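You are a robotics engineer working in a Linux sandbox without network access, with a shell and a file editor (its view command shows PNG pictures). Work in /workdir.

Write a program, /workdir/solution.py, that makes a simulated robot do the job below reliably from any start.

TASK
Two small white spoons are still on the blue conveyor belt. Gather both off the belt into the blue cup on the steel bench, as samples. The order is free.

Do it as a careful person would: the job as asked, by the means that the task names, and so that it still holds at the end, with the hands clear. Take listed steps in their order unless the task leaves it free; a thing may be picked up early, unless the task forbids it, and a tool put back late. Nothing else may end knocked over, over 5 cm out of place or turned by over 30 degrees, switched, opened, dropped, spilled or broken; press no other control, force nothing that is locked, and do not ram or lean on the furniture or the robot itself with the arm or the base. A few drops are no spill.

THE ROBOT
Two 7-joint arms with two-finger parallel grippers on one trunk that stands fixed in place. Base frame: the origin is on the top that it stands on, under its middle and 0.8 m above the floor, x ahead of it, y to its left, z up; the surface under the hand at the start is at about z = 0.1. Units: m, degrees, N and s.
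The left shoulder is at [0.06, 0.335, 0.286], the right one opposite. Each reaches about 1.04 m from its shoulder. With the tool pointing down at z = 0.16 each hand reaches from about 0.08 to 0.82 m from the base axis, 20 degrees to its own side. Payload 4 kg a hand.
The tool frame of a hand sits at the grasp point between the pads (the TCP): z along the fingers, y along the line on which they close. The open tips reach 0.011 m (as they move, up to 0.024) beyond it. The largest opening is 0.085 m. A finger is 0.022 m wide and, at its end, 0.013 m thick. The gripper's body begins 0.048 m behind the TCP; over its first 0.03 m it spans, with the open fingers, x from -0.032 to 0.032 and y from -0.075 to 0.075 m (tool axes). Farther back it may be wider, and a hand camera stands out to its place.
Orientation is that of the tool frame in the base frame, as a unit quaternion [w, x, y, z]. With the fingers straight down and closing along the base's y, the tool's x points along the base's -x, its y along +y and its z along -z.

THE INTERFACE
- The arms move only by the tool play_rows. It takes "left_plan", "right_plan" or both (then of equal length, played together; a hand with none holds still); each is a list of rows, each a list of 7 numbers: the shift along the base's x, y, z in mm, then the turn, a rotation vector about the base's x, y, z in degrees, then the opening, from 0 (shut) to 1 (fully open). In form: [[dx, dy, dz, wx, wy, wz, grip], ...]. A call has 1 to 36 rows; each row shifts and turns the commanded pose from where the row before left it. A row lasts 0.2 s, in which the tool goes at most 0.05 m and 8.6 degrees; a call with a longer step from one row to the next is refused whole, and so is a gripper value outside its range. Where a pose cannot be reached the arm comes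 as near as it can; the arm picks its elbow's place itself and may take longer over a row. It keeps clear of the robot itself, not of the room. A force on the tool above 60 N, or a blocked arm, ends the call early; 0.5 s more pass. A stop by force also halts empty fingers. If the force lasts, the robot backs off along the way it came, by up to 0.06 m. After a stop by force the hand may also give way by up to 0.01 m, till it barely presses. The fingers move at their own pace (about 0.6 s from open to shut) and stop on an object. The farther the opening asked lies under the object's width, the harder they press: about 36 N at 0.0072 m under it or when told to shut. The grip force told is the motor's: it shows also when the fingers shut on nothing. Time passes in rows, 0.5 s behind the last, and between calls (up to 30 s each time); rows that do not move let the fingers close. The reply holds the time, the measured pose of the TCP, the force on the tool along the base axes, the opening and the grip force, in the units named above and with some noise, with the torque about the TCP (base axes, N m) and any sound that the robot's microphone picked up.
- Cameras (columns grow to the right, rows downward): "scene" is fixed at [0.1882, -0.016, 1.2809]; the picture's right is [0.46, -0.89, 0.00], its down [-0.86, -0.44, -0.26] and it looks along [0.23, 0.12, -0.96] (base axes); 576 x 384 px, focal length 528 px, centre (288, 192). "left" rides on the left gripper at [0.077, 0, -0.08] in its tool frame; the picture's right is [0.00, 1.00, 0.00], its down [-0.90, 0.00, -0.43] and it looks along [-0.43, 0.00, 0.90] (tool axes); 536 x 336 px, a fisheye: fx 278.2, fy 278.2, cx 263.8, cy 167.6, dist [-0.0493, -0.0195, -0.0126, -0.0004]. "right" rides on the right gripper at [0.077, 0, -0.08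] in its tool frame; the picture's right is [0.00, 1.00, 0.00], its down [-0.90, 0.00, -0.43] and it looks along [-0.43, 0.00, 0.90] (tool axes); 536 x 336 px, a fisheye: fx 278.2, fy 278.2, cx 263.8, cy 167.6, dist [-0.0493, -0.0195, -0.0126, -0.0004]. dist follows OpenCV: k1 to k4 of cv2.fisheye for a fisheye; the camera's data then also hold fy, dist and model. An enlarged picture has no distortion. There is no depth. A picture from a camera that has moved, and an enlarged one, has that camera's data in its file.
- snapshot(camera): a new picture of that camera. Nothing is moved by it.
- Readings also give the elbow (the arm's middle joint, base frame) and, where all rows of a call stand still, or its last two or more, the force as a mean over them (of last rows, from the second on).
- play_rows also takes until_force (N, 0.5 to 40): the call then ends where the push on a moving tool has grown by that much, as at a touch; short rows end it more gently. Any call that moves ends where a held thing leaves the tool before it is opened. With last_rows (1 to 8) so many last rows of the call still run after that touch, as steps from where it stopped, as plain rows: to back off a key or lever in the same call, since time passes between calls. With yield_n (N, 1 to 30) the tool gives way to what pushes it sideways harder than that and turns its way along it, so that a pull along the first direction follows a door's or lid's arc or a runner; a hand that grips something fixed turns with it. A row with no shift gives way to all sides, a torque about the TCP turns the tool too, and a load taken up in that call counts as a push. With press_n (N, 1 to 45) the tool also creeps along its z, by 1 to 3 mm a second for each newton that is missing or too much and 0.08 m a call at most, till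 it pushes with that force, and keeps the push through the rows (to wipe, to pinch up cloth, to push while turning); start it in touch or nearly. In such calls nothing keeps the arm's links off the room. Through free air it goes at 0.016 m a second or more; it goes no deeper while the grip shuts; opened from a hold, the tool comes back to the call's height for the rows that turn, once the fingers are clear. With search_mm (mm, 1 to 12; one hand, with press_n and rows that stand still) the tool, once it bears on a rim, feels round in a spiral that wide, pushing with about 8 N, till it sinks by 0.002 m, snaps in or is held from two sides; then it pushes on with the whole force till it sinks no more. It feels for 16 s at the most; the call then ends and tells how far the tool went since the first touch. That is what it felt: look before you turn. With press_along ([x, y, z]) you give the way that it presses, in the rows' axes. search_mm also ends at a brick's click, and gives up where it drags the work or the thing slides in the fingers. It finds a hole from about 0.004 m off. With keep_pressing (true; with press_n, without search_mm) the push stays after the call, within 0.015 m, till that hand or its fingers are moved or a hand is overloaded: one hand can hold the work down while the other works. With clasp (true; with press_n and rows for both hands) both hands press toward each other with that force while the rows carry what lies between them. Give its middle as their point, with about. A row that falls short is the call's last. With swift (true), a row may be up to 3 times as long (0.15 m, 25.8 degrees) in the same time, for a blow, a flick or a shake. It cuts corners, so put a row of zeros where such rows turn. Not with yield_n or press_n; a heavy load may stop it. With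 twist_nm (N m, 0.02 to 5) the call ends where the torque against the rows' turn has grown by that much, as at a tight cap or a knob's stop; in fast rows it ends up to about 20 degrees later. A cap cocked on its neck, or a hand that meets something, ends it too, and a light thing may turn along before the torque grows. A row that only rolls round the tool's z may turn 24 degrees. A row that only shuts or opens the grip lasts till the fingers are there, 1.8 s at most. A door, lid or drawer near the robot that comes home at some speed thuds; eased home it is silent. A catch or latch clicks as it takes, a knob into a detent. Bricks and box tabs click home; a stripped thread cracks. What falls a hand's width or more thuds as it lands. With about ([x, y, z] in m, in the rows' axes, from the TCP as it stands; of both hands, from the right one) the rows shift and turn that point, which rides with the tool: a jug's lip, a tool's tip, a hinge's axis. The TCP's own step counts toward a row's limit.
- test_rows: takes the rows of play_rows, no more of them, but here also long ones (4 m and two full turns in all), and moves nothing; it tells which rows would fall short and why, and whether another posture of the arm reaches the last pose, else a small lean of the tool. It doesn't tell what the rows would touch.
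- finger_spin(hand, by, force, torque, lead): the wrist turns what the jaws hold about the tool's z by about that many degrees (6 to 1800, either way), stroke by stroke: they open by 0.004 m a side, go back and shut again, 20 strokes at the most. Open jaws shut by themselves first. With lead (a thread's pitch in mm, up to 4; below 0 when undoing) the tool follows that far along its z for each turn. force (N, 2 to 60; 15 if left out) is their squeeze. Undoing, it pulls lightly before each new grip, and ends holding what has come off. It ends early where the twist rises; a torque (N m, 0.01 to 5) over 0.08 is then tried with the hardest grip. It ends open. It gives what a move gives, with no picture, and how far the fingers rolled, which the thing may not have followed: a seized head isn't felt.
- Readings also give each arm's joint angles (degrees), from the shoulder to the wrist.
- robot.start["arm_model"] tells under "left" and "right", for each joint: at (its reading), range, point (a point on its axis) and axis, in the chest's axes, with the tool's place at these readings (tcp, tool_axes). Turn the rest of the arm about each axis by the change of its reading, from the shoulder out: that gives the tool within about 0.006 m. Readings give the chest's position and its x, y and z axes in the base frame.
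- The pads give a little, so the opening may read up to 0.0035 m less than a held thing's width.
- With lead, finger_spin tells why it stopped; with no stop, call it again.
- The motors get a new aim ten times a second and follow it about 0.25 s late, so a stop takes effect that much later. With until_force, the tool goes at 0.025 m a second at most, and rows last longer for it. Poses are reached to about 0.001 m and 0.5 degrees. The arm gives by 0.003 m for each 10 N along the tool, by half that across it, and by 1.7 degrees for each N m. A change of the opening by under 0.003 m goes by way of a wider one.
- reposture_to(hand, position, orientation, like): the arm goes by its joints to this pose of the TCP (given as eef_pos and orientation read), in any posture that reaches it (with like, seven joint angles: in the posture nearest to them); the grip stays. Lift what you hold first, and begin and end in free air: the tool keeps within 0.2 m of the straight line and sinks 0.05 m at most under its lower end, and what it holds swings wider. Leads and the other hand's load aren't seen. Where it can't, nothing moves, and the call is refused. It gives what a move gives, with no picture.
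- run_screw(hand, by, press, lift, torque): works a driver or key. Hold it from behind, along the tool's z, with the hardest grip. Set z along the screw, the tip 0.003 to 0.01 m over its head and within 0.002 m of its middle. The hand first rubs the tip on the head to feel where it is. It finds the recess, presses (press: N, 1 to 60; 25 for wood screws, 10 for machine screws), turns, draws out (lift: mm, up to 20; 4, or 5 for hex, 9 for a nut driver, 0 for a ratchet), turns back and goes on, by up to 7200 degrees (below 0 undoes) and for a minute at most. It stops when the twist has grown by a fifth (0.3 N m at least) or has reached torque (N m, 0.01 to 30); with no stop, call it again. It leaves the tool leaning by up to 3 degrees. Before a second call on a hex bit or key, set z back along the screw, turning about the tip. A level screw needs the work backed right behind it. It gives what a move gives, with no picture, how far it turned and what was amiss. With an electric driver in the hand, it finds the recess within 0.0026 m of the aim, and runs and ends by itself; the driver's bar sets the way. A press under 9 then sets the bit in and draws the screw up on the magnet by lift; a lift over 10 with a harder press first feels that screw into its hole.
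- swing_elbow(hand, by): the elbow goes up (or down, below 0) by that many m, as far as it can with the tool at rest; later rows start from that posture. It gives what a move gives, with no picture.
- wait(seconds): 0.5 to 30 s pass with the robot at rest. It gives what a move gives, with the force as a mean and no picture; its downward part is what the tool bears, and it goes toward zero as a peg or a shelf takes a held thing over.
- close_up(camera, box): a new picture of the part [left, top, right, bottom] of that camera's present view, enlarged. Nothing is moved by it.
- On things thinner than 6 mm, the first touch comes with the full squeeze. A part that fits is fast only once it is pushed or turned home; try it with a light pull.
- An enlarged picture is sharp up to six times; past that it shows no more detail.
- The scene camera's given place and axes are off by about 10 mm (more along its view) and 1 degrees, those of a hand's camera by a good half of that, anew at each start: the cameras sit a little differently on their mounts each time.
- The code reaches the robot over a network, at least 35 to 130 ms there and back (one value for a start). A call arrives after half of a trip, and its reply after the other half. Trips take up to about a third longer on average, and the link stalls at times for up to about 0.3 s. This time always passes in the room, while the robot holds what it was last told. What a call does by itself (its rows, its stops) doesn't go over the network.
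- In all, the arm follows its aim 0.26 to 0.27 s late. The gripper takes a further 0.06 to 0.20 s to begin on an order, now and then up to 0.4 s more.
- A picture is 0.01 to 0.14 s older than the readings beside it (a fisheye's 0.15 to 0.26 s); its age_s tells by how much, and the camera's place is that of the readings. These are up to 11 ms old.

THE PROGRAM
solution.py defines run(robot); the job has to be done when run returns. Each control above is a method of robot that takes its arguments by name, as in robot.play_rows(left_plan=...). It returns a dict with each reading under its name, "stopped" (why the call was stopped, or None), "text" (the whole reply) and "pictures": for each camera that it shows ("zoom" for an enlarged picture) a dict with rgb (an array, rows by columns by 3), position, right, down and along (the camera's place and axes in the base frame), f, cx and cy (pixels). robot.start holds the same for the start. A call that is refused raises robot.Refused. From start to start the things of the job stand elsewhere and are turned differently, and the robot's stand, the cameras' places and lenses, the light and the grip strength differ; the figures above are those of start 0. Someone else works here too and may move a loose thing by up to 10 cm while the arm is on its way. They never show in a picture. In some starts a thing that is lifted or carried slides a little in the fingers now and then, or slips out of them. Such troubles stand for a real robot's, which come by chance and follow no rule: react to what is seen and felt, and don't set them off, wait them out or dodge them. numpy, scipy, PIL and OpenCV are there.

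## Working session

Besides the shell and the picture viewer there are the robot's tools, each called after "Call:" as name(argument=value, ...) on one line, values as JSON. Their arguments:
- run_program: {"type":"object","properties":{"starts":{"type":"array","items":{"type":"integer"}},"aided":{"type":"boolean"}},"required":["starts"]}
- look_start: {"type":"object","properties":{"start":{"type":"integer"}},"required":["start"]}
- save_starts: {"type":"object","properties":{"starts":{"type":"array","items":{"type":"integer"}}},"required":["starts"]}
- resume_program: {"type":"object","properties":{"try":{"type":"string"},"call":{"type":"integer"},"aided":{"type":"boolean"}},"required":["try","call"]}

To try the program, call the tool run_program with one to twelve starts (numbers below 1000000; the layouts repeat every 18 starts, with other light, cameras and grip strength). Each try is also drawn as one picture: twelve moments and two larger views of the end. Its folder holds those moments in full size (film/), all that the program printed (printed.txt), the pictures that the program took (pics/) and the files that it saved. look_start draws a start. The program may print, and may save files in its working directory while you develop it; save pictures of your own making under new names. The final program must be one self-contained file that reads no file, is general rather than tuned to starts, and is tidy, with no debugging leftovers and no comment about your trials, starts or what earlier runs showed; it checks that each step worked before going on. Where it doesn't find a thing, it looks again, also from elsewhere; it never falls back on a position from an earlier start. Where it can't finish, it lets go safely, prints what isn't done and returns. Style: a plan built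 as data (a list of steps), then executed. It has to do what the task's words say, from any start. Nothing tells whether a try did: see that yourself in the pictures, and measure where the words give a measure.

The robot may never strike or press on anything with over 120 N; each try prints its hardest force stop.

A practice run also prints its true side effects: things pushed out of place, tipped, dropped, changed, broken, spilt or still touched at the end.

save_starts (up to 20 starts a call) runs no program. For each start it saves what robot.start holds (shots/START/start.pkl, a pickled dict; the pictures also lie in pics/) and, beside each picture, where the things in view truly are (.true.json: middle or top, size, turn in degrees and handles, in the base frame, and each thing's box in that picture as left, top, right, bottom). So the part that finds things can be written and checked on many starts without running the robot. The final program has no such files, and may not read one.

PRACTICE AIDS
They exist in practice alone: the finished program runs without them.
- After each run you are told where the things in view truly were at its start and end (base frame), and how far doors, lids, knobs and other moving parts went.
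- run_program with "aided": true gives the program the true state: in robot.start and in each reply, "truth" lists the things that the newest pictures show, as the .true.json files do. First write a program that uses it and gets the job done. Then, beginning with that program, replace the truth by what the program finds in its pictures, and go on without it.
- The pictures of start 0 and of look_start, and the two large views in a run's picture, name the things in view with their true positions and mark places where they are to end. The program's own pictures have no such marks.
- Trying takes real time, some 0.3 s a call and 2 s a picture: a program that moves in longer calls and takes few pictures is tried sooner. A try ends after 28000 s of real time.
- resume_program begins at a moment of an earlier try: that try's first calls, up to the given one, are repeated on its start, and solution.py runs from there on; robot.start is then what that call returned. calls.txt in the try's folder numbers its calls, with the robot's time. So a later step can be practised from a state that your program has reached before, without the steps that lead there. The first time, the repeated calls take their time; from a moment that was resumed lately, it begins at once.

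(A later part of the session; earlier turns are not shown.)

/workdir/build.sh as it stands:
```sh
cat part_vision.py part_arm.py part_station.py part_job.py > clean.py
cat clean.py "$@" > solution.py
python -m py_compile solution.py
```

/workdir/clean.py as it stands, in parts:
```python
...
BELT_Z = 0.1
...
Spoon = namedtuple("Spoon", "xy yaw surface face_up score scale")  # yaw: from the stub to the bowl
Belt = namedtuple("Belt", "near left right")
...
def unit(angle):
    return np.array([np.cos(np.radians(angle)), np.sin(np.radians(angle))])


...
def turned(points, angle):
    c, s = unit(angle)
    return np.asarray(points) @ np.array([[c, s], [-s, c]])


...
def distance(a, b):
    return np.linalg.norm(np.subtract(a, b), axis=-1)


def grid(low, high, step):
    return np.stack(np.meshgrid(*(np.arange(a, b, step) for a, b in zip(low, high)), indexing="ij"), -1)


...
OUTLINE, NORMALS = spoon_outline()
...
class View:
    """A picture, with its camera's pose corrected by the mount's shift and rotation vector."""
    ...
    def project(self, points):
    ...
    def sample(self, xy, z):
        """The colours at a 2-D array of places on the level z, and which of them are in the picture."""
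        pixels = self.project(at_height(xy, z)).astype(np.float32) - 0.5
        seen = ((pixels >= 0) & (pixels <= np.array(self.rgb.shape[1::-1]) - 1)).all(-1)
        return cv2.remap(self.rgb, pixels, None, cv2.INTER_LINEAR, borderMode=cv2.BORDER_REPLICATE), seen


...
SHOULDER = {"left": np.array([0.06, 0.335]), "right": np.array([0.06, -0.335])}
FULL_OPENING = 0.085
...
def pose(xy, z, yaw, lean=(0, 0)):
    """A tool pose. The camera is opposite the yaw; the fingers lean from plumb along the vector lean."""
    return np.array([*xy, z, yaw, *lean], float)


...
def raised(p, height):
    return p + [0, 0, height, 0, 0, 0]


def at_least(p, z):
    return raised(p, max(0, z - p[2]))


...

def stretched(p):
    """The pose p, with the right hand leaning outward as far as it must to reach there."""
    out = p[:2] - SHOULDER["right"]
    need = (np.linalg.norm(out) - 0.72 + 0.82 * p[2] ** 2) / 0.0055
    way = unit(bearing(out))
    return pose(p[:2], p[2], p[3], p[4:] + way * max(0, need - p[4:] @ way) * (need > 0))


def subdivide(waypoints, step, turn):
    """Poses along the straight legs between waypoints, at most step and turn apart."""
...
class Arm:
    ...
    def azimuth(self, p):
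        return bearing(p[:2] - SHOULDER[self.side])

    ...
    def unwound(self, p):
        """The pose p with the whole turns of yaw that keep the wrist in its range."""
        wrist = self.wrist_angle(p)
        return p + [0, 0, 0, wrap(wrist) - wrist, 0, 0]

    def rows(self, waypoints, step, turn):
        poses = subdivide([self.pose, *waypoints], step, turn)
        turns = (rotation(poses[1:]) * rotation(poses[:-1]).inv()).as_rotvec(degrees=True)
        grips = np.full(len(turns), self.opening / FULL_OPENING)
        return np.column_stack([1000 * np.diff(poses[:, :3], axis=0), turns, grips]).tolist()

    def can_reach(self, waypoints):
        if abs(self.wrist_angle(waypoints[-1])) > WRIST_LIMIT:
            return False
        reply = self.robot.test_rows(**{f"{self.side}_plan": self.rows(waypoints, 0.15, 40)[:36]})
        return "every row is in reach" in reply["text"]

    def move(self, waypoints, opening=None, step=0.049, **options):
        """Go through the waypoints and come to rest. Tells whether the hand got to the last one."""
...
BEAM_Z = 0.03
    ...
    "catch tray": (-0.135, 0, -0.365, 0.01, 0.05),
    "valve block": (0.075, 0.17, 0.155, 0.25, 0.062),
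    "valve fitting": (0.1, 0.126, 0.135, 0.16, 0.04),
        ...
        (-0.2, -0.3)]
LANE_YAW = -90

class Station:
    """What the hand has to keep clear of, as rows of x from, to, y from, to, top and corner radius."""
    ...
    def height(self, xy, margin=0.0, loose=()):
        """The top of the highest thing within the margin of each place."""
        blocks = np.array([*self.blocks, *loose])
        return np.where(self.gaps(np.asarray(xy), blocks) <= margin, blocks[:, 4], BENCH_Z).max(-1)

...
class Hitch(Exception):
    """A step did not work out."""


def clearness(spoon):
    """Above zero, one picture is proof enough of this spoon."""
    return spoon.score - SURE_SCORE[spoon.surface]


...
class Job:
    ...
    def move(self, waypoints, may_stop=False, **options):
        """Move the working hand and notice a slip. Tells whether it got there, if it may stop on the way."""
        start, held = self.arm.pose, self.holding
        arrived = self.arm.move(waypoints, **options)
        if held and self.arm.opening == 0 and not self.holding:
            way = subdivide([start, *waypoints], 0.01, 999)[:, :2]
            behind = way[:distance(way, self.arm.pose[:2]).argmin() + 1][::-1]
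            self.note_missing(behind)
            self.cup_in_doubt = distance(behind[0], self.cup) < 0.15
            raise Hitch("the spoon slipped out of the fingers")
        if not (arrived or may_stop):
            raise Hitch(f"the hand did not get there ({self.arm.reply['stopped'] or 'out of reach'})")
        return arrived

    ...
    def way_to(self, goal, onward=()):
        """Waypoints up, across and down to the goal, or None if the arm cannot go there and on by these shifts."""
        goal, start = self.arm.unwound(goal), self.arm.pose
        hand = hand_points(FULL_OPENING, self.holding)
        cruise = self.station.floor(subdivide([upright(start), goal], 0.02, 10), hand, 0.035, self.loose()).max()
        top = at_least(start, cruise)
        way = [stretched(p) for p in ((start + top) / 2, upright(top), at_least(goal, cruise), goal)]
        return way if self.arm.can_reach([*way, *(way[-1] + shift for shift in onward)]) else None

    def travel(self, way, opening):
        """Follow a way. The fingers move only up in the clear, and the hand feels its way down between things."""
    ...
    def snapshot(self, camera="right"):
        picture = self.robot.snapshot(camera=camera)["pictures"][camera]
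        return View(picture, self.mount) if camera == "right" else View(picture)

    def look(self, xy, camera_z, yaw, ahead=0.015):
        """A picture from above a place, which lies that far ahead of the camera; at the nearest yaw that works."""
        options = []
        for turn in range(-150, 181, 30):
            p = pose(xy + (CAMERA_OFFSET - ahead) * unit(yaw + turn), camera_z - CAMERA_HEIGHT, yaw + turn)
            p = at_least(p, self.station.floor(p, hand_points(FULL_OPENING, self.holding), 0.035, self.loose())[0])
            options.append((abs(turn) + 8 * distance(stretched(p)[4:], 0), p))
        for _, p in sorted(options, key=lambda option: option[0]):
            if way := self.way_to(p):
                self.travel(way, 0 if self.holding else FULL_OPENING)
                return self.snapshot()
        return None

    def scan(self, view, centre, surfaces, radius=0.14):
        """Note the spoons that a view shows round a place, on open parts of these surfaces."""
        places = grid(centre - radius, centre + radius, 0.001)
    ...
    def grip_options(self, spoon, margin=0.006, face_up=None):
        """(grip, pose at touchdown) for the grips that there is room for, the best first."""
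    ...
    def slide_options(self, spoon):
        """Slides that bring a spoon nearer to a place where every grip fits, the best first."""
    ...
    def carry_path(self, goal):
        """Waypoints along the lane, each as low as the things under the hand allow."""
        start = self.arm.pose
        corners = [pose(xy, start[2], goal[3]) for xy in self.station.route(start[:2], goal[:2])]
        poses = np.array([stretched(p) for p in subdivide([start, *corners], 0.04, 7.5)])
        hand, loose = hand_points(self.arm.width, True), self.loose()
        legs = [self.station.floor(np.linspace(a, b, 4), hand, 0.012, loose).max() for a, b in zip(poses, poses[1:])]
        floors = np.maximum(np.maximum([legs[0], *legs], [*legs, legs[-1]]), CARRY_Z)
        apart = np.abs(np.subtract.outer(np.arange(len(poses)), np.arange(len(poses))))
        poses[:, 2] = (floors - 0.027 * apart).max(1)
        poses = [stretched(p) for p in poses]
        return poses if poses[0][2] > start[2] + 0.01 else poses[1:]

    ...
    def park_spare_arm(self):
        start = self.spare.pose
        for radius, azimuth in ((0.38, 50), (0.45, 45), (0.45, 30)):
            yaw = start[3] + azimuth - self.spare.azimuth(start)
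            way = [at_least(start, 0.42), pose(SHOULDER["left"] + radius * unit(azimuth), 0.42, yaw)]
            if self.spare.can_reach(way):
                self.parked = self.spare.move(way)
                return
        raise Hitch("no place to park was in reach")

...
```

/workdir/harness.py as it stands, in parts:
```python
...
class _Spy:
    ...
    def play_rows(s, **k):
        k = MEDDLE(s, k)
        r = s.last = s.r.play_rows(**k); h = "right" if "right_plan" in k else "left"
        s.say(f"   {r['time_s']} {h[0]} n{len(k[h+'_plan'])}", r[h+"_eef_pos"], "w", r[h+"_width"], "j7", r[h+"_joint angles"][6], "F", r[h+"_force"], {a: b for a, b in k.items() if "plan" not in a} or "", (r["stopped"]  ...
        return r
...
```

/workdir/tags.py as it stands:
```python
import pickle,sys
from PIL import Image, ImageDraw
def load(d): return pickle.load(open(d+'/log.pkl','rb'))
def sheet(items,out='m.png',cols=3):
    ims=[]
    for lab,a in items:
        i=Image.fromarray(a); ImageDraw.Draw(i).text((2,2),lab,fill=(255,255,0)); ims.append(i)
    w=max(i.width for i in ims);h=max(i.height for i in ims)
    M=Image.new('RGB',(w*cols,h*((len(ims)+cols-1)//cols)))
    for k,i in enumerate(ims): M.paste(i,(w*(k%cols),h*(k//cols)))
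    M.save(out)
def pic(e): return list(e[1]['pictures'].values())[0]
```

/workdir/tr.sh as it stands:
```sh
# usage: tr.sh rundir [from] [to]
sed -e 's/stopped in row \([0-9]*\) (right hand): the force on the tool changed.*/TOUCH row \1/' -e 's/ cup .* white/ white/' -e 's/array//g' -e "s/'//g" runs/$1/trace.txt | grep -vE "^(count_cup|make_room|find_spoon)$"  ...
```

View /workdir/m.png

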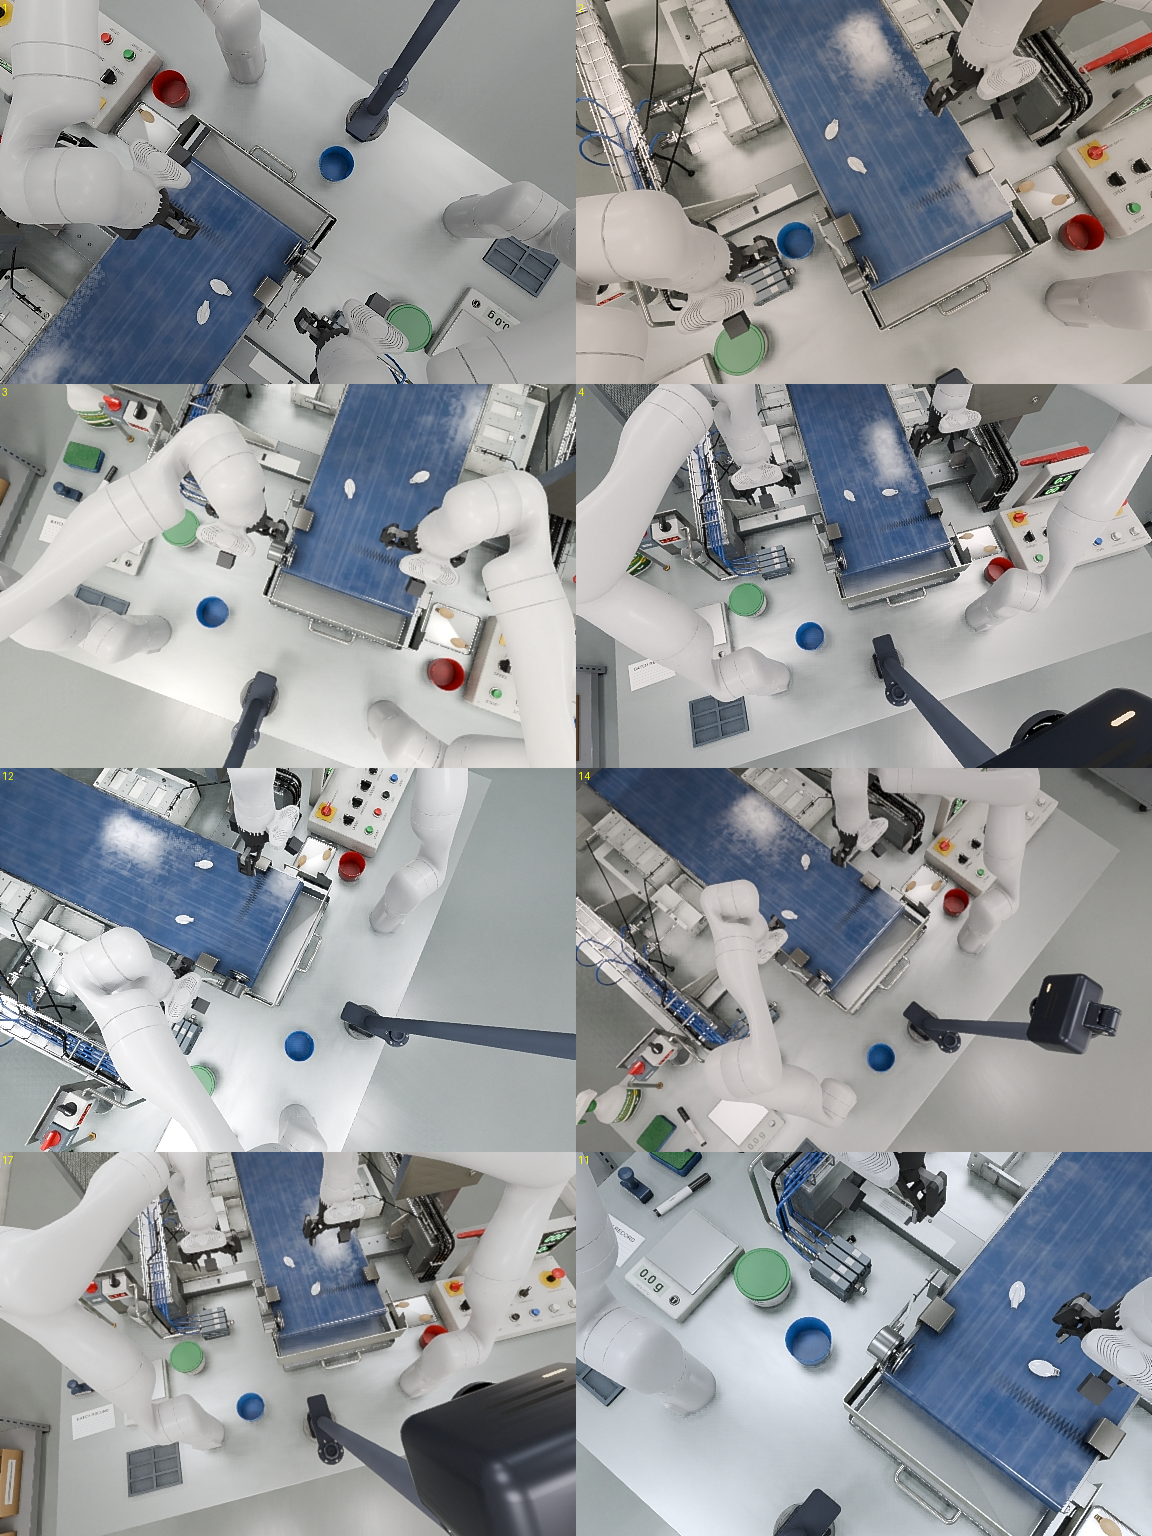

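```bash
cd /workdir && cat > exp4.py <<'E'

def run(robot):
    import pickle
    job=Job(robot); job.park_spare_arm(); a=job.arm; out=[]
    for xy,z,az,lean in (((0.42,-0.1),0.36,-40,45),((0.45,-0.1),0.42,-45,75),((0.42,-0.15),0.5,-30,80),((0.5,0.0),0.45,-70,75),((0.45,-0.1),0.45,10,70),((0.42,-0.05),0.36,50,45),((0.42,-0.05),0.36,0,0)):
        p=a.unwound(pose(xy,z,az+180,lean*unit(az)))
        if not a.can_reach([p]):
            p=a.unwound(pose(xy,z,az,lean*unit(az)))
            if not a.can_reach([p]): print('no',xy); continue
        a.move([p]); out.append(robot.snapshot(camera='right')['pictures']['right'])
    pickle.dump(out,open('views.pkl','wb'))
E
sh build.sh exp4.py
```

```text
(no output)
```

Call:
run_program(starts=[6], aided=true)

```text
start 6: the program ran to its end; ended at 25 s after 21 calls; force stops 0; side effects: none; picture: runs/016_start6/film.png
truly, at the start (base frame, m): plastic spoon middle [0.538, -0.038, 0.103], turned 22.0 degrees; sample cup middle [0.049, 0.209, 0.028], turned -163.0 degrees; plastic spoon middle [0.501, -0.252, 0.103], turned -67.0 degrees; encoder arm middle [0.331, 0.081, 0.129], turned to -0.0 degrees (shut 0.0, open 100.0); measuring wheel middle [0.315, 0.044, 0.132], turned to -0.0 degrees (shut 0.0, open 360.0); pressure knob middle [0.5, 0.484, 0.232], turned to 180.0 degrees (shut 0.0, open 180.0); sensor cable middle [0.642, -0.453, 0.14]; air hose middle [0.771, 0.325, 0.151]; valve cable middle [0.733, 0.33, 0.088]; scorched spoon middle [0.329, -0.395, 0.007], turned -93.0 degrees; tub lid middle [0.3, 0.355, 0.056], turned -90.0 degrees; sensor cable middle [0.811, 0.264, 0.125]; air shut-off valve middle [0.5, 0.55, 0.231], turned to 90.0 degrees (shut 0.0, open 90.0);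 front pusher middle [0.8, 0.218, 0.072], slid to 0.0 (shut 0.0, open 0.06); batch tub middle [0.3, 0.355, 0.029], turned -90.0 degrees; inspection dish middle [0.295, -0.425, 0.008], turned -90.0 degrees
truly, at the end (base frame, m): plastic spoon middle [0.538, -0.038, 0.103], turned 22.0 degrees; sample cup middle [0.049, 0.209, 0.028], turned -163.0 degrees; plastic spoon middle [0.501, -0.252, 0.103], turned -67.0 degrees; measuring wheel middle [0.315, 0.044, 0.132], turned to -0.0 degrees (shut 0.0, open 360.0); encoder arm middle [0.331, 0.081, 0.129], turned to -0.0 degrees (shut 0.0, open 100.0); air shut-off valve middle [0.5, 0.55, 0.231], turned to 90.0 degrees (shut 0.0, open 90.0); pressure knob middle [0.5, 0.484, 0.232], turned to 180.0 degrees (shut 0.0, open 180.0); catch tray middle [0.254, -0.121, 0.025], turned -90.0 degrees; pre-inked stamp middle [0.29, 0.7, 0.038], turned -90.0 degrees; spray bottle middle [0.53, 0.7, 0.135], turned -70.0 degrees; marker pen middle [0.34, 0.62, 0.009], turned -10.0 degrees; sponge middle [0.4, 0.7, 0.016]; bench scale middle [0.23, 0.5, 0.021], turned -90.0 degrees; batch card middle [0.18, 0.675, 0.001], turned -86.0 degrees; tare key middle [0.162, 0.457, 0.036], slid to -0.0 (shut 0.0, open 0.002)
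truly, parts that move: encoder arm turns from 0 (shut) to 100 (open) degrees: -0 at the start, -0 to -0 on the way, -0 at the end; measuring wheel turns from 0 (shut) to 360 (open) degrees: -0 at the start, -0 to -0 on the way, -0 at the end; pressure knob turns from 0 (shut) to 180 (open) degrees: 180 at the start, 180 to 180 on the way, 180 at the end; air shut-off valve turns from 0 (shut) to 90 (open) degrees: 90 at the start, 90 to 90 on the way, 90 at the end; front pusher slides from 0 (shut) to 60 (open) mm: 0 at the start, 0 to 0 on the way, 0 at the end; main switch turns from 0 (shut) to 90 (open) degrees: 90 at the start, 90 to 90 on the way, 90 at the end; speed dial turns from 0 (shut) to 120 (open) degrees: 0 at the start, 0 to 0 on the way, 0 at the end; tare key slides from 0 (shut) to 2 (open) mm: -0 at the start, -0 to -0 on the way, -0 at the end
no (0.5, 0.0)
```

```bash
cd /workdir && python - <<'E'
from tags import *
import numpy as np
V=pickle.load(open('runs/016_start6/views.pkl','rb'))
for i,p in enumerate(V): print(i,np.round(p['position'],2),np.round(p['along'],2),np.round(p['down'],2))
sheet([(str(i),p['rgb']) for i,p in enumerate(V)],cols=2)
E
```

```text
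0 [ 0.42 -0.1   0.47] [ 0.25 -0.22 -0.94] [-0.72  0.61 -0.33]
1 [ 0.41 -0.06  0.51] [ 0.54 -0.54 -0.65] [-0.46  0.46 -0.76]
2 [ 0.36 -0.11  0.59] [ 0.71 -0.41 -0.58] [-0.5   0.29 -0.82]
3 [ 0.4  -0.11  0.55] [ 0.69  0.12 -0.72] [-0.71 -0.13 -0.7 ]
4 [ 0.42 -0.05  0.47] [ 0.22  0.26 -0.94] [-0.61 -0.72 -0.34]
5 [ 0.5  -0.05  0.44] [-0.43 -0.   -0.9 ] [-0.9  -0.    0.43]
```

View /workdir/m.png

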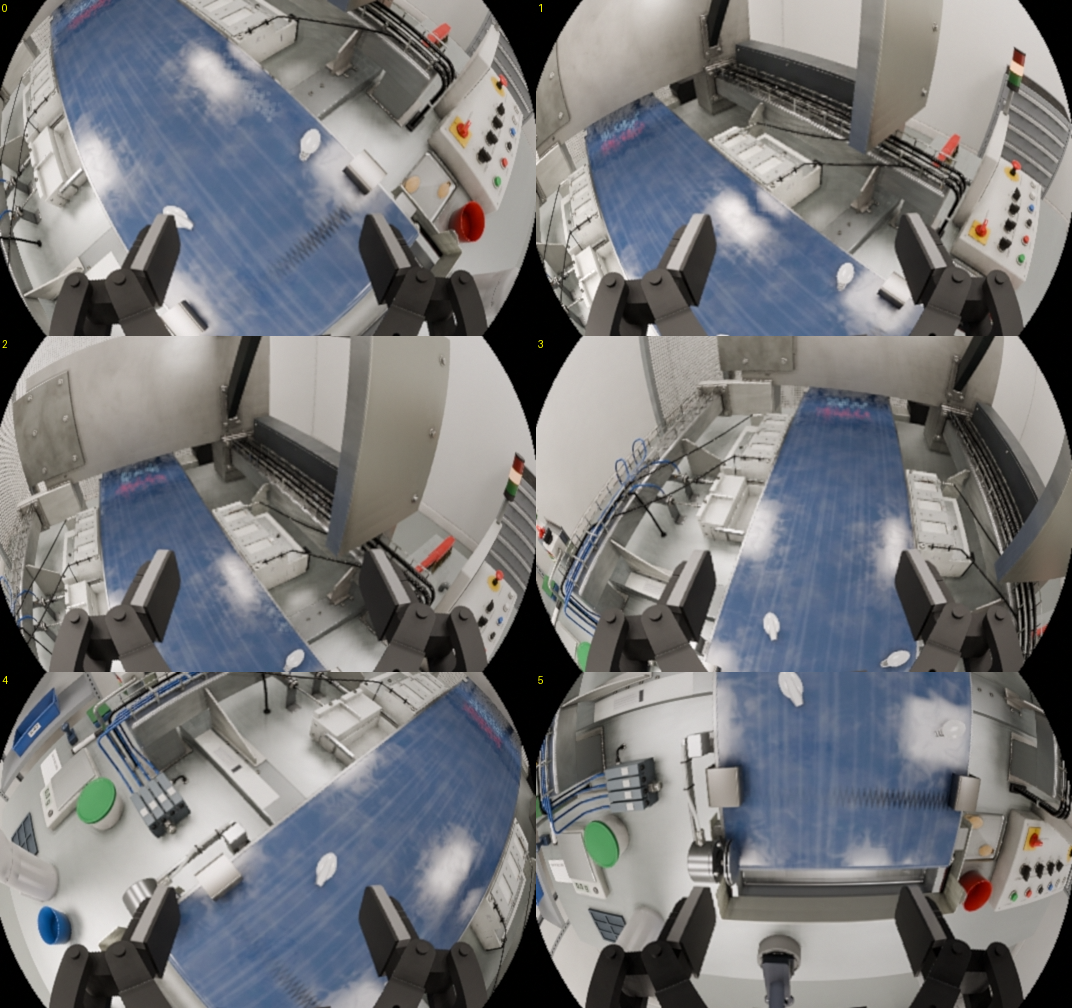

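```bash
cd /workdir && cat > tri.py <<'E'
from clean import *; from tags import *
np.set_printoptions(precision=3,suppress=True)
def tri(views,pix,guess):
    f=lambda X: np.concatenate([v.project(X)-p for v,p in zip(views,pix)])
    r=least_squares(f,guess); return r.x, np.abs(r.fun).max()
E
python - <<'E'
from tri import *
V=[View(p) for p in pickle.load(open('runs/016_start6/views.pkl','rb'))]
c=np.array([0.292,0.055,0])
for n,vs,px in (('corner A',(1,2,3),((314,149),(329,210),(460,236))),('corner B',(1,2),((332,152),(343,216))),('corner C',(1,2),((394,108),(420,170))),('housing',(1,2,3),((110,92),(170,120),(350,60)))):
    X,e=tri([V[i] for i in vs],px,(0.6,-0.4,0.3)); print(n,X-c,e)
L=load('runs/015_start6')
im=[]
for i in (15,19,31,14,21,30):
    a=pic(L[i])['rgb']; im.append((str(i),a))
print([ (i,np.round(pic(L[i])['position'],3)) for i in (14,15,16,17,18,19,20,21,22,30,31,32,33)])
m=np.array([-0.0023,0.0028,-0.0037,0,0,0])
E
grep "end survey" runs/015_start6/trace.txt | tail -c 90
```

```text
corner A [ 0.344 -0.479  0.201] 2.7546793808551797
corner B [ 0.312 -0.487  0.21 ] 1.384908347705732
corner C [ 0.305 -0.781  0.212] 3.0388528335048477
housing [ 1.109 -0.319  0.149] 3.5751221730785403
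[(14, array([0.387, 0.216, 0.308])), (15, array([0.507, 0.293, 0.327])), (16, array([0.488, 0.296, 0.308])), (17, array([0.468, 0.291, 0.307])), (18, array([0.477, 0.296, 0.308])), (19, array([0.486, 0.304, 0.315])), (20, array([0.387, 0.218, 0.31 ])), (21, array([0.478, 0.219, 0.306])), (22, array([0.55 , 0.155, 0.311])), (30, array([0.354, 0.281, 0.302])), (31, array([0.462, 0.27 , 0.302])), (32, array([0.448, 0.195, 0.266])), (33, array([0.365, 0.195, 0.286]))]
 white None in 0 [ 0.292  0.055 -0.289] [-0.0023  0.0028 -0.0037 -0.0006 -0.0042  0.0008]
```

```bash
cd /workdir && python - <<'E'
from tri import *
L=load('runs/015_start6'); m=np.array([-0.0023,0.0028,-0.0037,-0.0006,-0.0042,0.0008]); c=np.array([0.292,0.055])
V=[View(p) for p in pickle.load(open('runs/016_start6/views.pkl','rb'))]
def ortho(v,z,lo=(-0.1,-0.05),hi=(0.45,0.4),st=0.001):
    P=grid(c+lo,c+hi,st); rgb,seen=v.sample(P,z); a=(rgb*seen[...,None]).astype(np.uint8).transpose(1,0,2)[::-1].copy()
    for x in np.arange(lo[0],hi[0],0.05):
        u=int(round((x-lo[0])/st)); a[::4,u]=(255,0,0); cv2.putText(a,'%.2f'%x,(u+1,a.shape[0]-3),0,0.33,(255,255,0))
    for y in np.arange(lo[1],hi[1],0.05):
        w=a.shape[0]-1-int(round((y-lo[1])/st)); a[w,::4]=(255,0,0); cv2.putText(a,'%.2f'%y,(1,w-2),0,0.33,(255,255,0))
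    return a
sheet([('15 z0',ortho(View(pic(L[15]),m),0)),('30 z0',ortho(View(pic(L[30]),m),0)),('19 z.03',ortho(View(pic(L[19]),m),0.03)),('v4 z0',ortho(View(V[4].picture,m),0))],cols=2)
E
```

```text
(no output)
```

View /workdir/m.png

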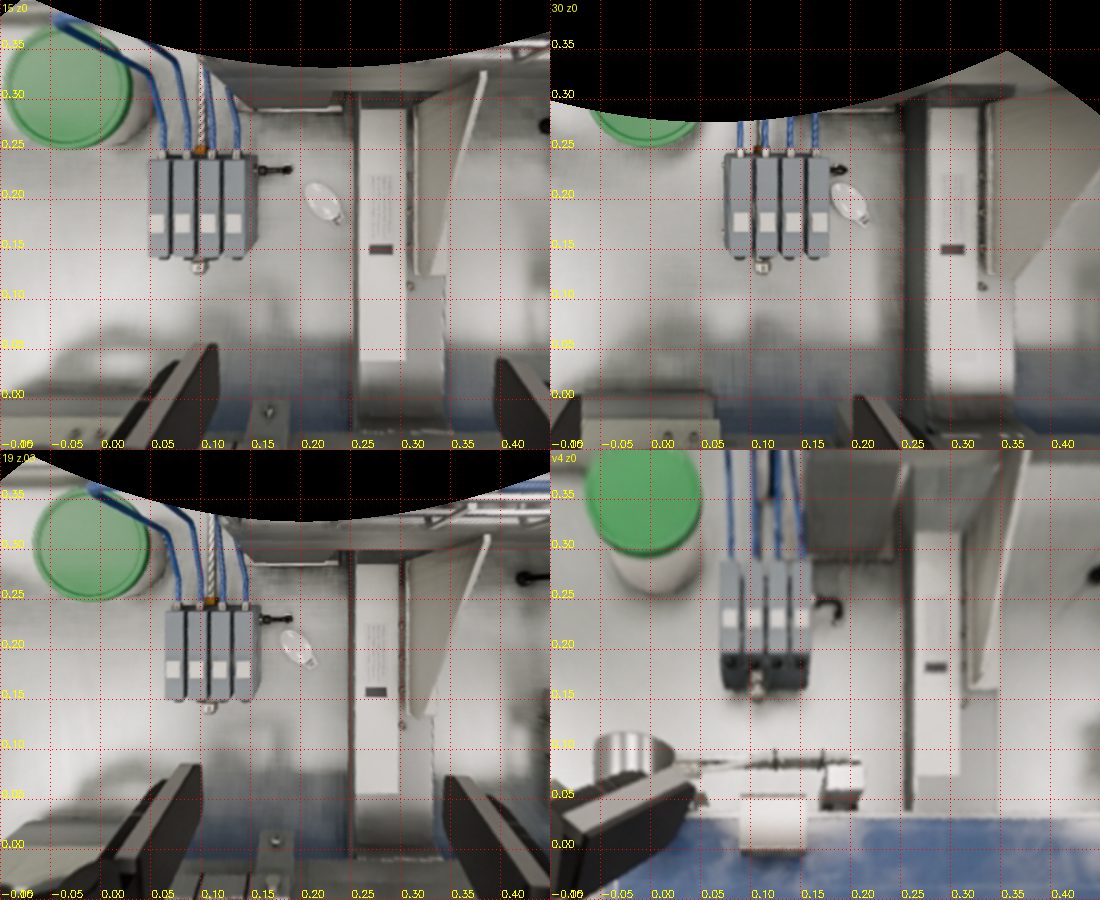

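```bash
cd /workdir && sh tr.sh 015_start6 188 197 | cut -c1-170; python - <<'E'
import pickle,json,glob,numpy as np
np.set_printoptions(precision=3,suppress=True)
for s in range(18):
    T=[]
    for f in glob.glob(f'shots/{s}/pics/*.true.json'):
        d=json.load(open(f)); T+=d if isinstance(d,list) else d.get('things',d.get('truth',[]))
    g=lambda n:[np.array(t['centre'][:2]) for t in T if t['name']==n]
    w=g('measuring wheel')
    if not w: print(s,'?');continue
    c=w[0]+(-0.023,0.011)
    print(s,'corner',c,'cup',g('sample cup')[0]-c,'spoons',np.unique(np.round(g('plastic spoon')-c,3),axis=0).ravel())
E
```

```text
   280.6 r n16 [0.5361, -0.1138, 0.3019] w 0.0851 j7 -23.9 F [0.2, 0.0, 0.0]  
   snap 44 right [([0.052, 0.209, 0.007], 55.0, 180), ([0.049, 0.209, 0.028], -163.0, 0), ([0.491, 0.251, 0.003], 131.0, 0)]
confirm (([ 0.591, -0.312]), 103, 0.1, 0.65)
   288.1 r n17 [0.5942, -0.3376, 0.2377] w 0.0851 j7 88.6 F [1.0, -0.2, 0.1]  
  HITCH the hand did not get there (out of reach)
  end confirm cpu 0.0 leads [0.381 -0.178 196 z0.1 U 0.67, 0.416 -0.264 179 z0.1 U 0.64, 0.591 -0.312 103 z0.1 U 0.65, 0.380 0.201 342 z0 U 0.51, 0.448 0.140 78 z0 U 0.52
  HITCH the hand did not get there (out of reach)
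   292.5 r n17 [0.4918, 0.2124, 0.2252] w 0.0851 j7 31.9 F [-0.9, -1.6, 0.3]  
  HITCH the hand did not get there (out of reach)
   294.5 r n6 [0.4911, 0.2323, 0.2308] w 0.0851 j7 33.7 F [0.5, 0.6, 0.5]  
0 corner [0.292 0.105] cup [0.117 0.08 ] spoons [ 0.246 -0.093  0.378 -0.059]
1 corner [0.342 0.055] cup [-0.203 -0.052] spoons [ 0.18  -0.094  0.246 -0.093]
2 corner [0.292 0.055] cup [0.163 0.105] spoons [ 0.246 -0.093  0.348 -0.08 ]
3 corner [0.342 0.055] cup [-0.175  0.138] spoons [ 0.246 -0.093  0.333 -0.252]
4 corner [0.292 0.055] cup [-0.153  0.141] spoons [ 0.219 -0.223  0.246 -0.093]
5 corner [ 0.342 -0.295] cup [-0.233  0.234] spoons [ 0.245 -0.093  0.345 -0.173]
6 corner [0.292 0.055] cup [-0.243  0.154] spoons [ 0.209 -0.307  0.246 -0.093]
7 corner [ 0.342 -0.295] cup [-0.14   0.263] spoons [ 0.225 -0.242  0.246 -0.093]
8 corner [ 0.342 -0.295] cup [-0.183  0.282] spoons [ 0.229 -0.188  0.245 -0.093]
9 corner [0.342 0.105] cup [-0.28   0.026] spoons [ 0.165 -0.083  0.246 -0.093]
10 corner [0.292 0.055] cup [-0.153  0.162] spoons [ 0.246 -0.172  0.246 -0.093]
11 corner [0.292 0.055] cup [-0.034  0.152] spoons [ 0.162 -0.202  0.246 -0.093]
12 corner [0.342 0.055] cup [-0.203  0.085] spoons [ 0.246 -0.093  0.276 -0.266]
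13 corner [ 0.342 -0.295] cup [-0.143  0.306] spoons [ 0.154 -0.073  0.246 -0.093]
14 corner [0.292 0.105] cup [-0.251  0.055] spoons [ 0.246 -0.093  0.328 -0.259]
15 corner [0.292 0.105] cup [-0.116  0.144] spoons [ 0.246 -0.093  0.277 -0.16 ]
16 corner [0.292 0.105] cup [-0.104  0.137] spoons [ 0.246 -0.093  0.256 -0.203]
17 corner [0.292 0.055] cup [-0.194  0.134] spoons [ 0.12  -0.152  0.246 -0.093]
```

```bash
cd /workdir && python - <<'E'
import re
def sub(f,a,b):
    s=open(f).read(); assert s.count(a)==1,(f,a,s.count(a)); open(f,'w').write(s.replace(a,b))
s=open('part_station.py').read()
i=s.index('    "valve block"'); j=s.index('LANE_YAW = -90')
s=s[:i]+'''    "valve block": (0.073, 0.158, 0.155, 0.247, 0.057),
    "valve outlet": (0.098, 0.12, 0.135, 0.16, 0.04),
    "valve plug": (0.158, 0.195, 0.222, 0.24, 0.035),
    "hoses": (0.07, 0.16, 0.247, 0.3, 0.17),
    "side wall and cable tray": (0.06, 1.2, 0.285, 0.36, 0.21),
    "valve post": (0.06, 1.2, 0.36, 0.75, 0.27),
    "tub and scale": (-0.04, 0.06, 0.25, 0.52, 0.062),
    "cross beam": (0.247, 0.335, 0, 0.29, BEAM_Z),
    "gusset, low end": (0.305, 0.32, 0.135, 0.2, 0.08),
    "gusset, high end": (0.305, 0.32, 0.2, 0.29, 0.14),
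    "pushers": (0.39, 1.2, 0.02, 0.14, 0.12),
    "pusher cables": (0.41, 1.2, 0.14, 0.29, 0.19),
    "dish, switch box and cables": (-0.16, 1.2, -0.8, -0.4, 0.19),
}
DOOR_EDGE, FOREARM_ROOM = (0.32, -0.475), 0.13  # a tall cabinet door stands open beside the belt
# The way off the belt and round its end, which never leads over the chute, and the usual yaw of the hand on it.
LANE = [(0.135, -0.06), (0.04, 0.115), (-0.16, 0.115), (-0.2, 0.05), (-0.2, -0.3)]
'''+s[j:]
open('part_station.py','w').write(s)
sub('part_arm.py','''def stretched(p):
    """The pose p, with the right hand leaning outward as far as it must to reach there."""
    out = p[:2] - SHOULDER["right"]''','''def stretched(p, side="right"):
    """The pose p, with the hand leaning outward as far as it must to reach there."""
    out = p[:2] - SHOULDER[side]''')
sub('part_job.py','''        for radius, azimuth in ((0.38, 50), (0.45, 45), (0.45, 30)):
            yaw = start[3] + azimuth - self.spare.azimuth(start)
            way = [at_least(start, 0.42), pose(SHOULDER["left"] + radius * unit(azimuth), 0.42, yaw)]''','''        for z, (radius, azimuth) in product((0.42, 0.36), ((0.38, 50), (0.45, 45), (0.45, 30))):
            yaw = start[3] + azimuth - self.spare.azimuth(start)
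            way = [stretched(at_least(start, z), "left"), pose(SHOULDER["left"] + radius * unit(azimuth), z, yaw)]''')
sub('part_job.py','''        goal, start = self.arm.unwound(goal), self.arm.pose
''','''        if distance(goal[:2], self.station.corner + DOOR_EDGE) < FOREARM_ROOM:
            return None
        goal, start = self.arm.unwound(goal), self.arm.pose
''')
sub('part_job.py','''    """A step did not work out."""

''','''    """A step did not work out."""


class Held(Hitch):
    """The hand was held up on its way."""

''')
sub('part_job.py','''raise Hitch(f"the hand did not get there''','''raise Held(f"the hand did not get there''')
sub('part_job.py','''                self.travel(way, 0 if self.holding else FULL_OPENING)
                return self.snapshot()
''','''                try:
                    self.travel(way, 0 if self.holding else FULL_OPENING)
                except Held as held:
                    print(f"looking from where the hand stopped, as {held}")
                return self.snapshot()
''')
sub('part_job.py','''subdivide([start, *corners], 0.04, 7.5)''','''subdivide([start, *corners], 0.042, 7.5)''')
sub('part_job.py','''(floors - 0.027 * apart)''','''(floors - 0.024 * apart)''')
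E
sed -i 's/class Held(Hitch)/class HeldUp(Hitch)/; s/raise Held(/raise HeldUp(/; s/except Held as held/except HeldUp as reason/; s/as {held}/as {reason}/' part_job.py
cat > t15.py <<'E'
from clean import *; import pickle,sys
from multiprocessing import Pool
class R: start=pickle.load(open('shots/0/start.pkl','rb'))
j=Job(R); j.station=Station(Belt(0.292,0.055,-0.289)); j.cup=j.station.corner+(-0.2,0.2); j.in_cup=1
def one(a):
    xy,yaw,up=a; xy=j.station.corner+xy; z=float(j.station.height(xy))
    pts=xy+turned(OUTLINE,yaw)*0.8
    if z not in (0,0.03,0.1) or (j.station.height(pts)!=z).any(): return -2
    s=Spoon(xy,yaw,z,up,0.9,1)
    for k in range(6):
        if j.grip_options(s): return k
        d=j.slide_options(s)
        if not d: return -1
        xy=s.xy+d[0].shift[:2]*(1 if d[0].opening else 0.8)
        s=s._replace(xy=xy,surface=float(j.station.height(xy)),yaw=d[0].start[3] if d[0].opening else s.yaw)
    return -1
xs=np.arange(-0.17,0.32,0.025); ys=np.arange(0.28,-0.09,-0.025)
jobs=[((x,y),yaw,up) for y in ys for x in xs for yaw,up in ((10,True),(70,True),(130,False),(40,False))]
with Pool() as p: r=np.array(p.map(one,jobs,4)).reshape(len(ys),len(xs),4)
print('      '+''.join('%5.0f'%(100*x) for x in xs))
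for y,row in zip(ys,r): print('%5.1f  '%(100*y)+' '.join(''.join('#' if v==-2 else 'x' if v<0 else '.' if v==0 else str(v) for v in c) for c in row))
E
nproc; sh build.sh harness.py && time OMP_NUM_THREADS=1 python t15.py
```

```text
2
        -17  -15  -12  -10   -7   -5   -2    0    3    5    8   10   13   15   18   20   23   25   28   30
 28.0  ...1 ...1 ...1 ...1 .111 #### #### #### #### #### #### #### #### #### #### #### #### #### #### ####
 25.5  1.11 ...1 ...1 ...1 .1.1 #### #### #### #### #### #### #### #### #### #### x#x# #xx# #### xxxx ####
 23.0  xxxx .111 ...1 ...1 ...1 11.1 1112 1112 2222 #xxx #### #### #### #### #### #x## #xx# #### xxxx ####
 20.5  xxxx xxxx ...1 ...1 ...1 ...1 ..11 1111 2212 #222 #### #### #### #### x##x xx#x #2x# #### xxxx ####
 18.0  xxxx 1121 ..1. .... .... .... .... 11.1 1111 #212 #### #### #### #### xxxx 1.3. #15# #### xxxx ####
 15.5  xxxx 1.1. ..1. .... .... .... .... .... ...1 #113 #### #### #### #### ..31 ..2. #14# #### xxxx ####
 13.0  .11. ..1. ..1. .... .... .... .... .... 1..1 1..1 #112 #### xx#x 2222 2.2. .12. #13# #### .111 ####
 10.5  ..1. ..1. .... .... ..1. ..1. 1.11 1111 1111 1111 1111 1111 1111 1111 2111 1133 #33# #### ...3 2.2.
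  8.0  .... ..1. ..1. 1.11 1111 1111 1111 2111 2121 2222 2222 2222 2122 2133 2133 3244 #23# #### ..22 ..3.
  5.5  ..1. ..1. 1111 1111 1111 1122 #x#x #### #### #### #### #### #### #### #### #### #34# #### 1111 ..22
  3.0  ..1. 111. 1#21 #### #### #### #### #### #### #### #### #### #### #### #### #### ##x# #### 2#22 1#33
  0.5  ..1. #### #### #### #### #### #### #### #### #### #### #### #### #### #### #### #### #### #### ####
 -2.0  ..11 #### #### #### #### #### #### #### #### #### ###x #### #### #### 1##1 1##1 ..1. .... .... ....
 -4.5  ..11 #### #### #### #### #### #### 2112 2111 1111 1111 1### 1### 1##1 .11. ..1. ..1. .... .... ....
 -7.0  .111 #### #### #### #### #### #### 2112 1.11 ..1. ..1. ..1. .... .... .... .... .... .... .... ....
real	3m31.838s
user	6m50.002s
sys	0m6.492s
```

```bash
cd /workdir && cat > exp5.py <<'E'

# ---- practice only: let go at random points of the carry, count recoveries
import builtins
def print(*a, **k):
    if "file" in k: builtins.print(*a, **k)
DROPS = 4; ROWS = (0.0, 1.0)
_st = dict(n=0, arm=False); _rng = np.random.default_rng(); _ev = open("drops.txt", "w")
_carry, _plan = Job.carry_spoon, make_plan
def make_plan(job): return [s._replace(tries=40) if "put" in s.aim else s for s in _plan(job)]
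def carry_spoon(job):
    s = job.robot; rel = job.arm.pose[:2] - job.station.corner
    on_belt = rel[0] > 0 and rel[1] < 0
    if _st.get("open"): print("   recovered at", np.round(rel, 3), "t", s.last["time_s"], file=_ev, flush=True); _st["open"] = False
    if _st["n"] >= DROPS: return _carry(job)
    if not on_belt:
        spot = job.station.corner + (_rng.uniform(0.15, 0.25), -0.2)
        if any(distance(l.xy, spot) < 0.09 and clearness(l) > 0 for l in job.leads): spot = job.station.corner + (0.13, -0.13)
        job.travel(job.way_to(pose(spot, 0.135, _rng.uniform(-180, 0))), 0); job.move([job.arm.pose], opening=job.arm.width + 0.01)
        job.move([raised(job.arm.pose, 0.03)]); job.trail = [spot]; job.misses = []; job.leads = [l for l in job.leads if l.surface == BELT_Z and clearness(l) > 0 and distance(l.xy, spot) < 0.0]
        raise Hitch("put back")
    _st["arm"] = True; _st["n"] += 1
    return _carry(job)
Job.carry_spoon = carry_spoon
def MEDDLE(s, k):
    if not (_st["arm"] and s.tag == "carry_spoon"): return k
    _st["arm"] = False; rows = [list(r) for r in k["right_plan"]]; job = s.job
    P = job.arm.pose[:3] + np.cumsum(np.array(rows)[:, :3], 0) / 1000; rel = P[:, :2] - job.station.corner
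    ok = np.flatnonzero((rel[:, 1] > -0.07) & (np.arange(len(rows)) < len(rows) - 3)); lo, hi = ROWS
    i = int(ok[int(_rng.uniform(lo, hi) * len(ok))]); rows = rows[:i + 3]
    for r in rows[max(0, i - 1):]: r[6] = (job.arm.width + 0.012) / 0.085
    print("drop", _st["n"], "row", i, "at", np.round(rel[i], 3), "z %.3f" % P[i, 2], "w", job.arm.width, "t", s.last["time_s"], file=_ev, flush=True)
    s.r.play_rows(right_plan=rows); _st["open"] = True; _st["see"] = job.station.corner
    return dict(right_plan=[[0] * 7] * 2)
_snap = _Spy.snapshot
def snapshot(s, **k):
    r = _snap(s, **k)
    if _st.get("open"):
        now = [(np.round(np.array(t["centre"]) - [*_st["see"], 0], 3).tolist(), t["yaw"], t["tilt"]) for t in r.get("truth", []) if t["name"] == "plastic spoon"]
        if now != _st.get("was"): print("      ", s.tag, now, file=_ev, flush=True)
        _st["was"] = now
    return r
_Spy.snapshot = snapshot
E
sh build.sh harness.py exp5.py
```

```text
(no output)
```

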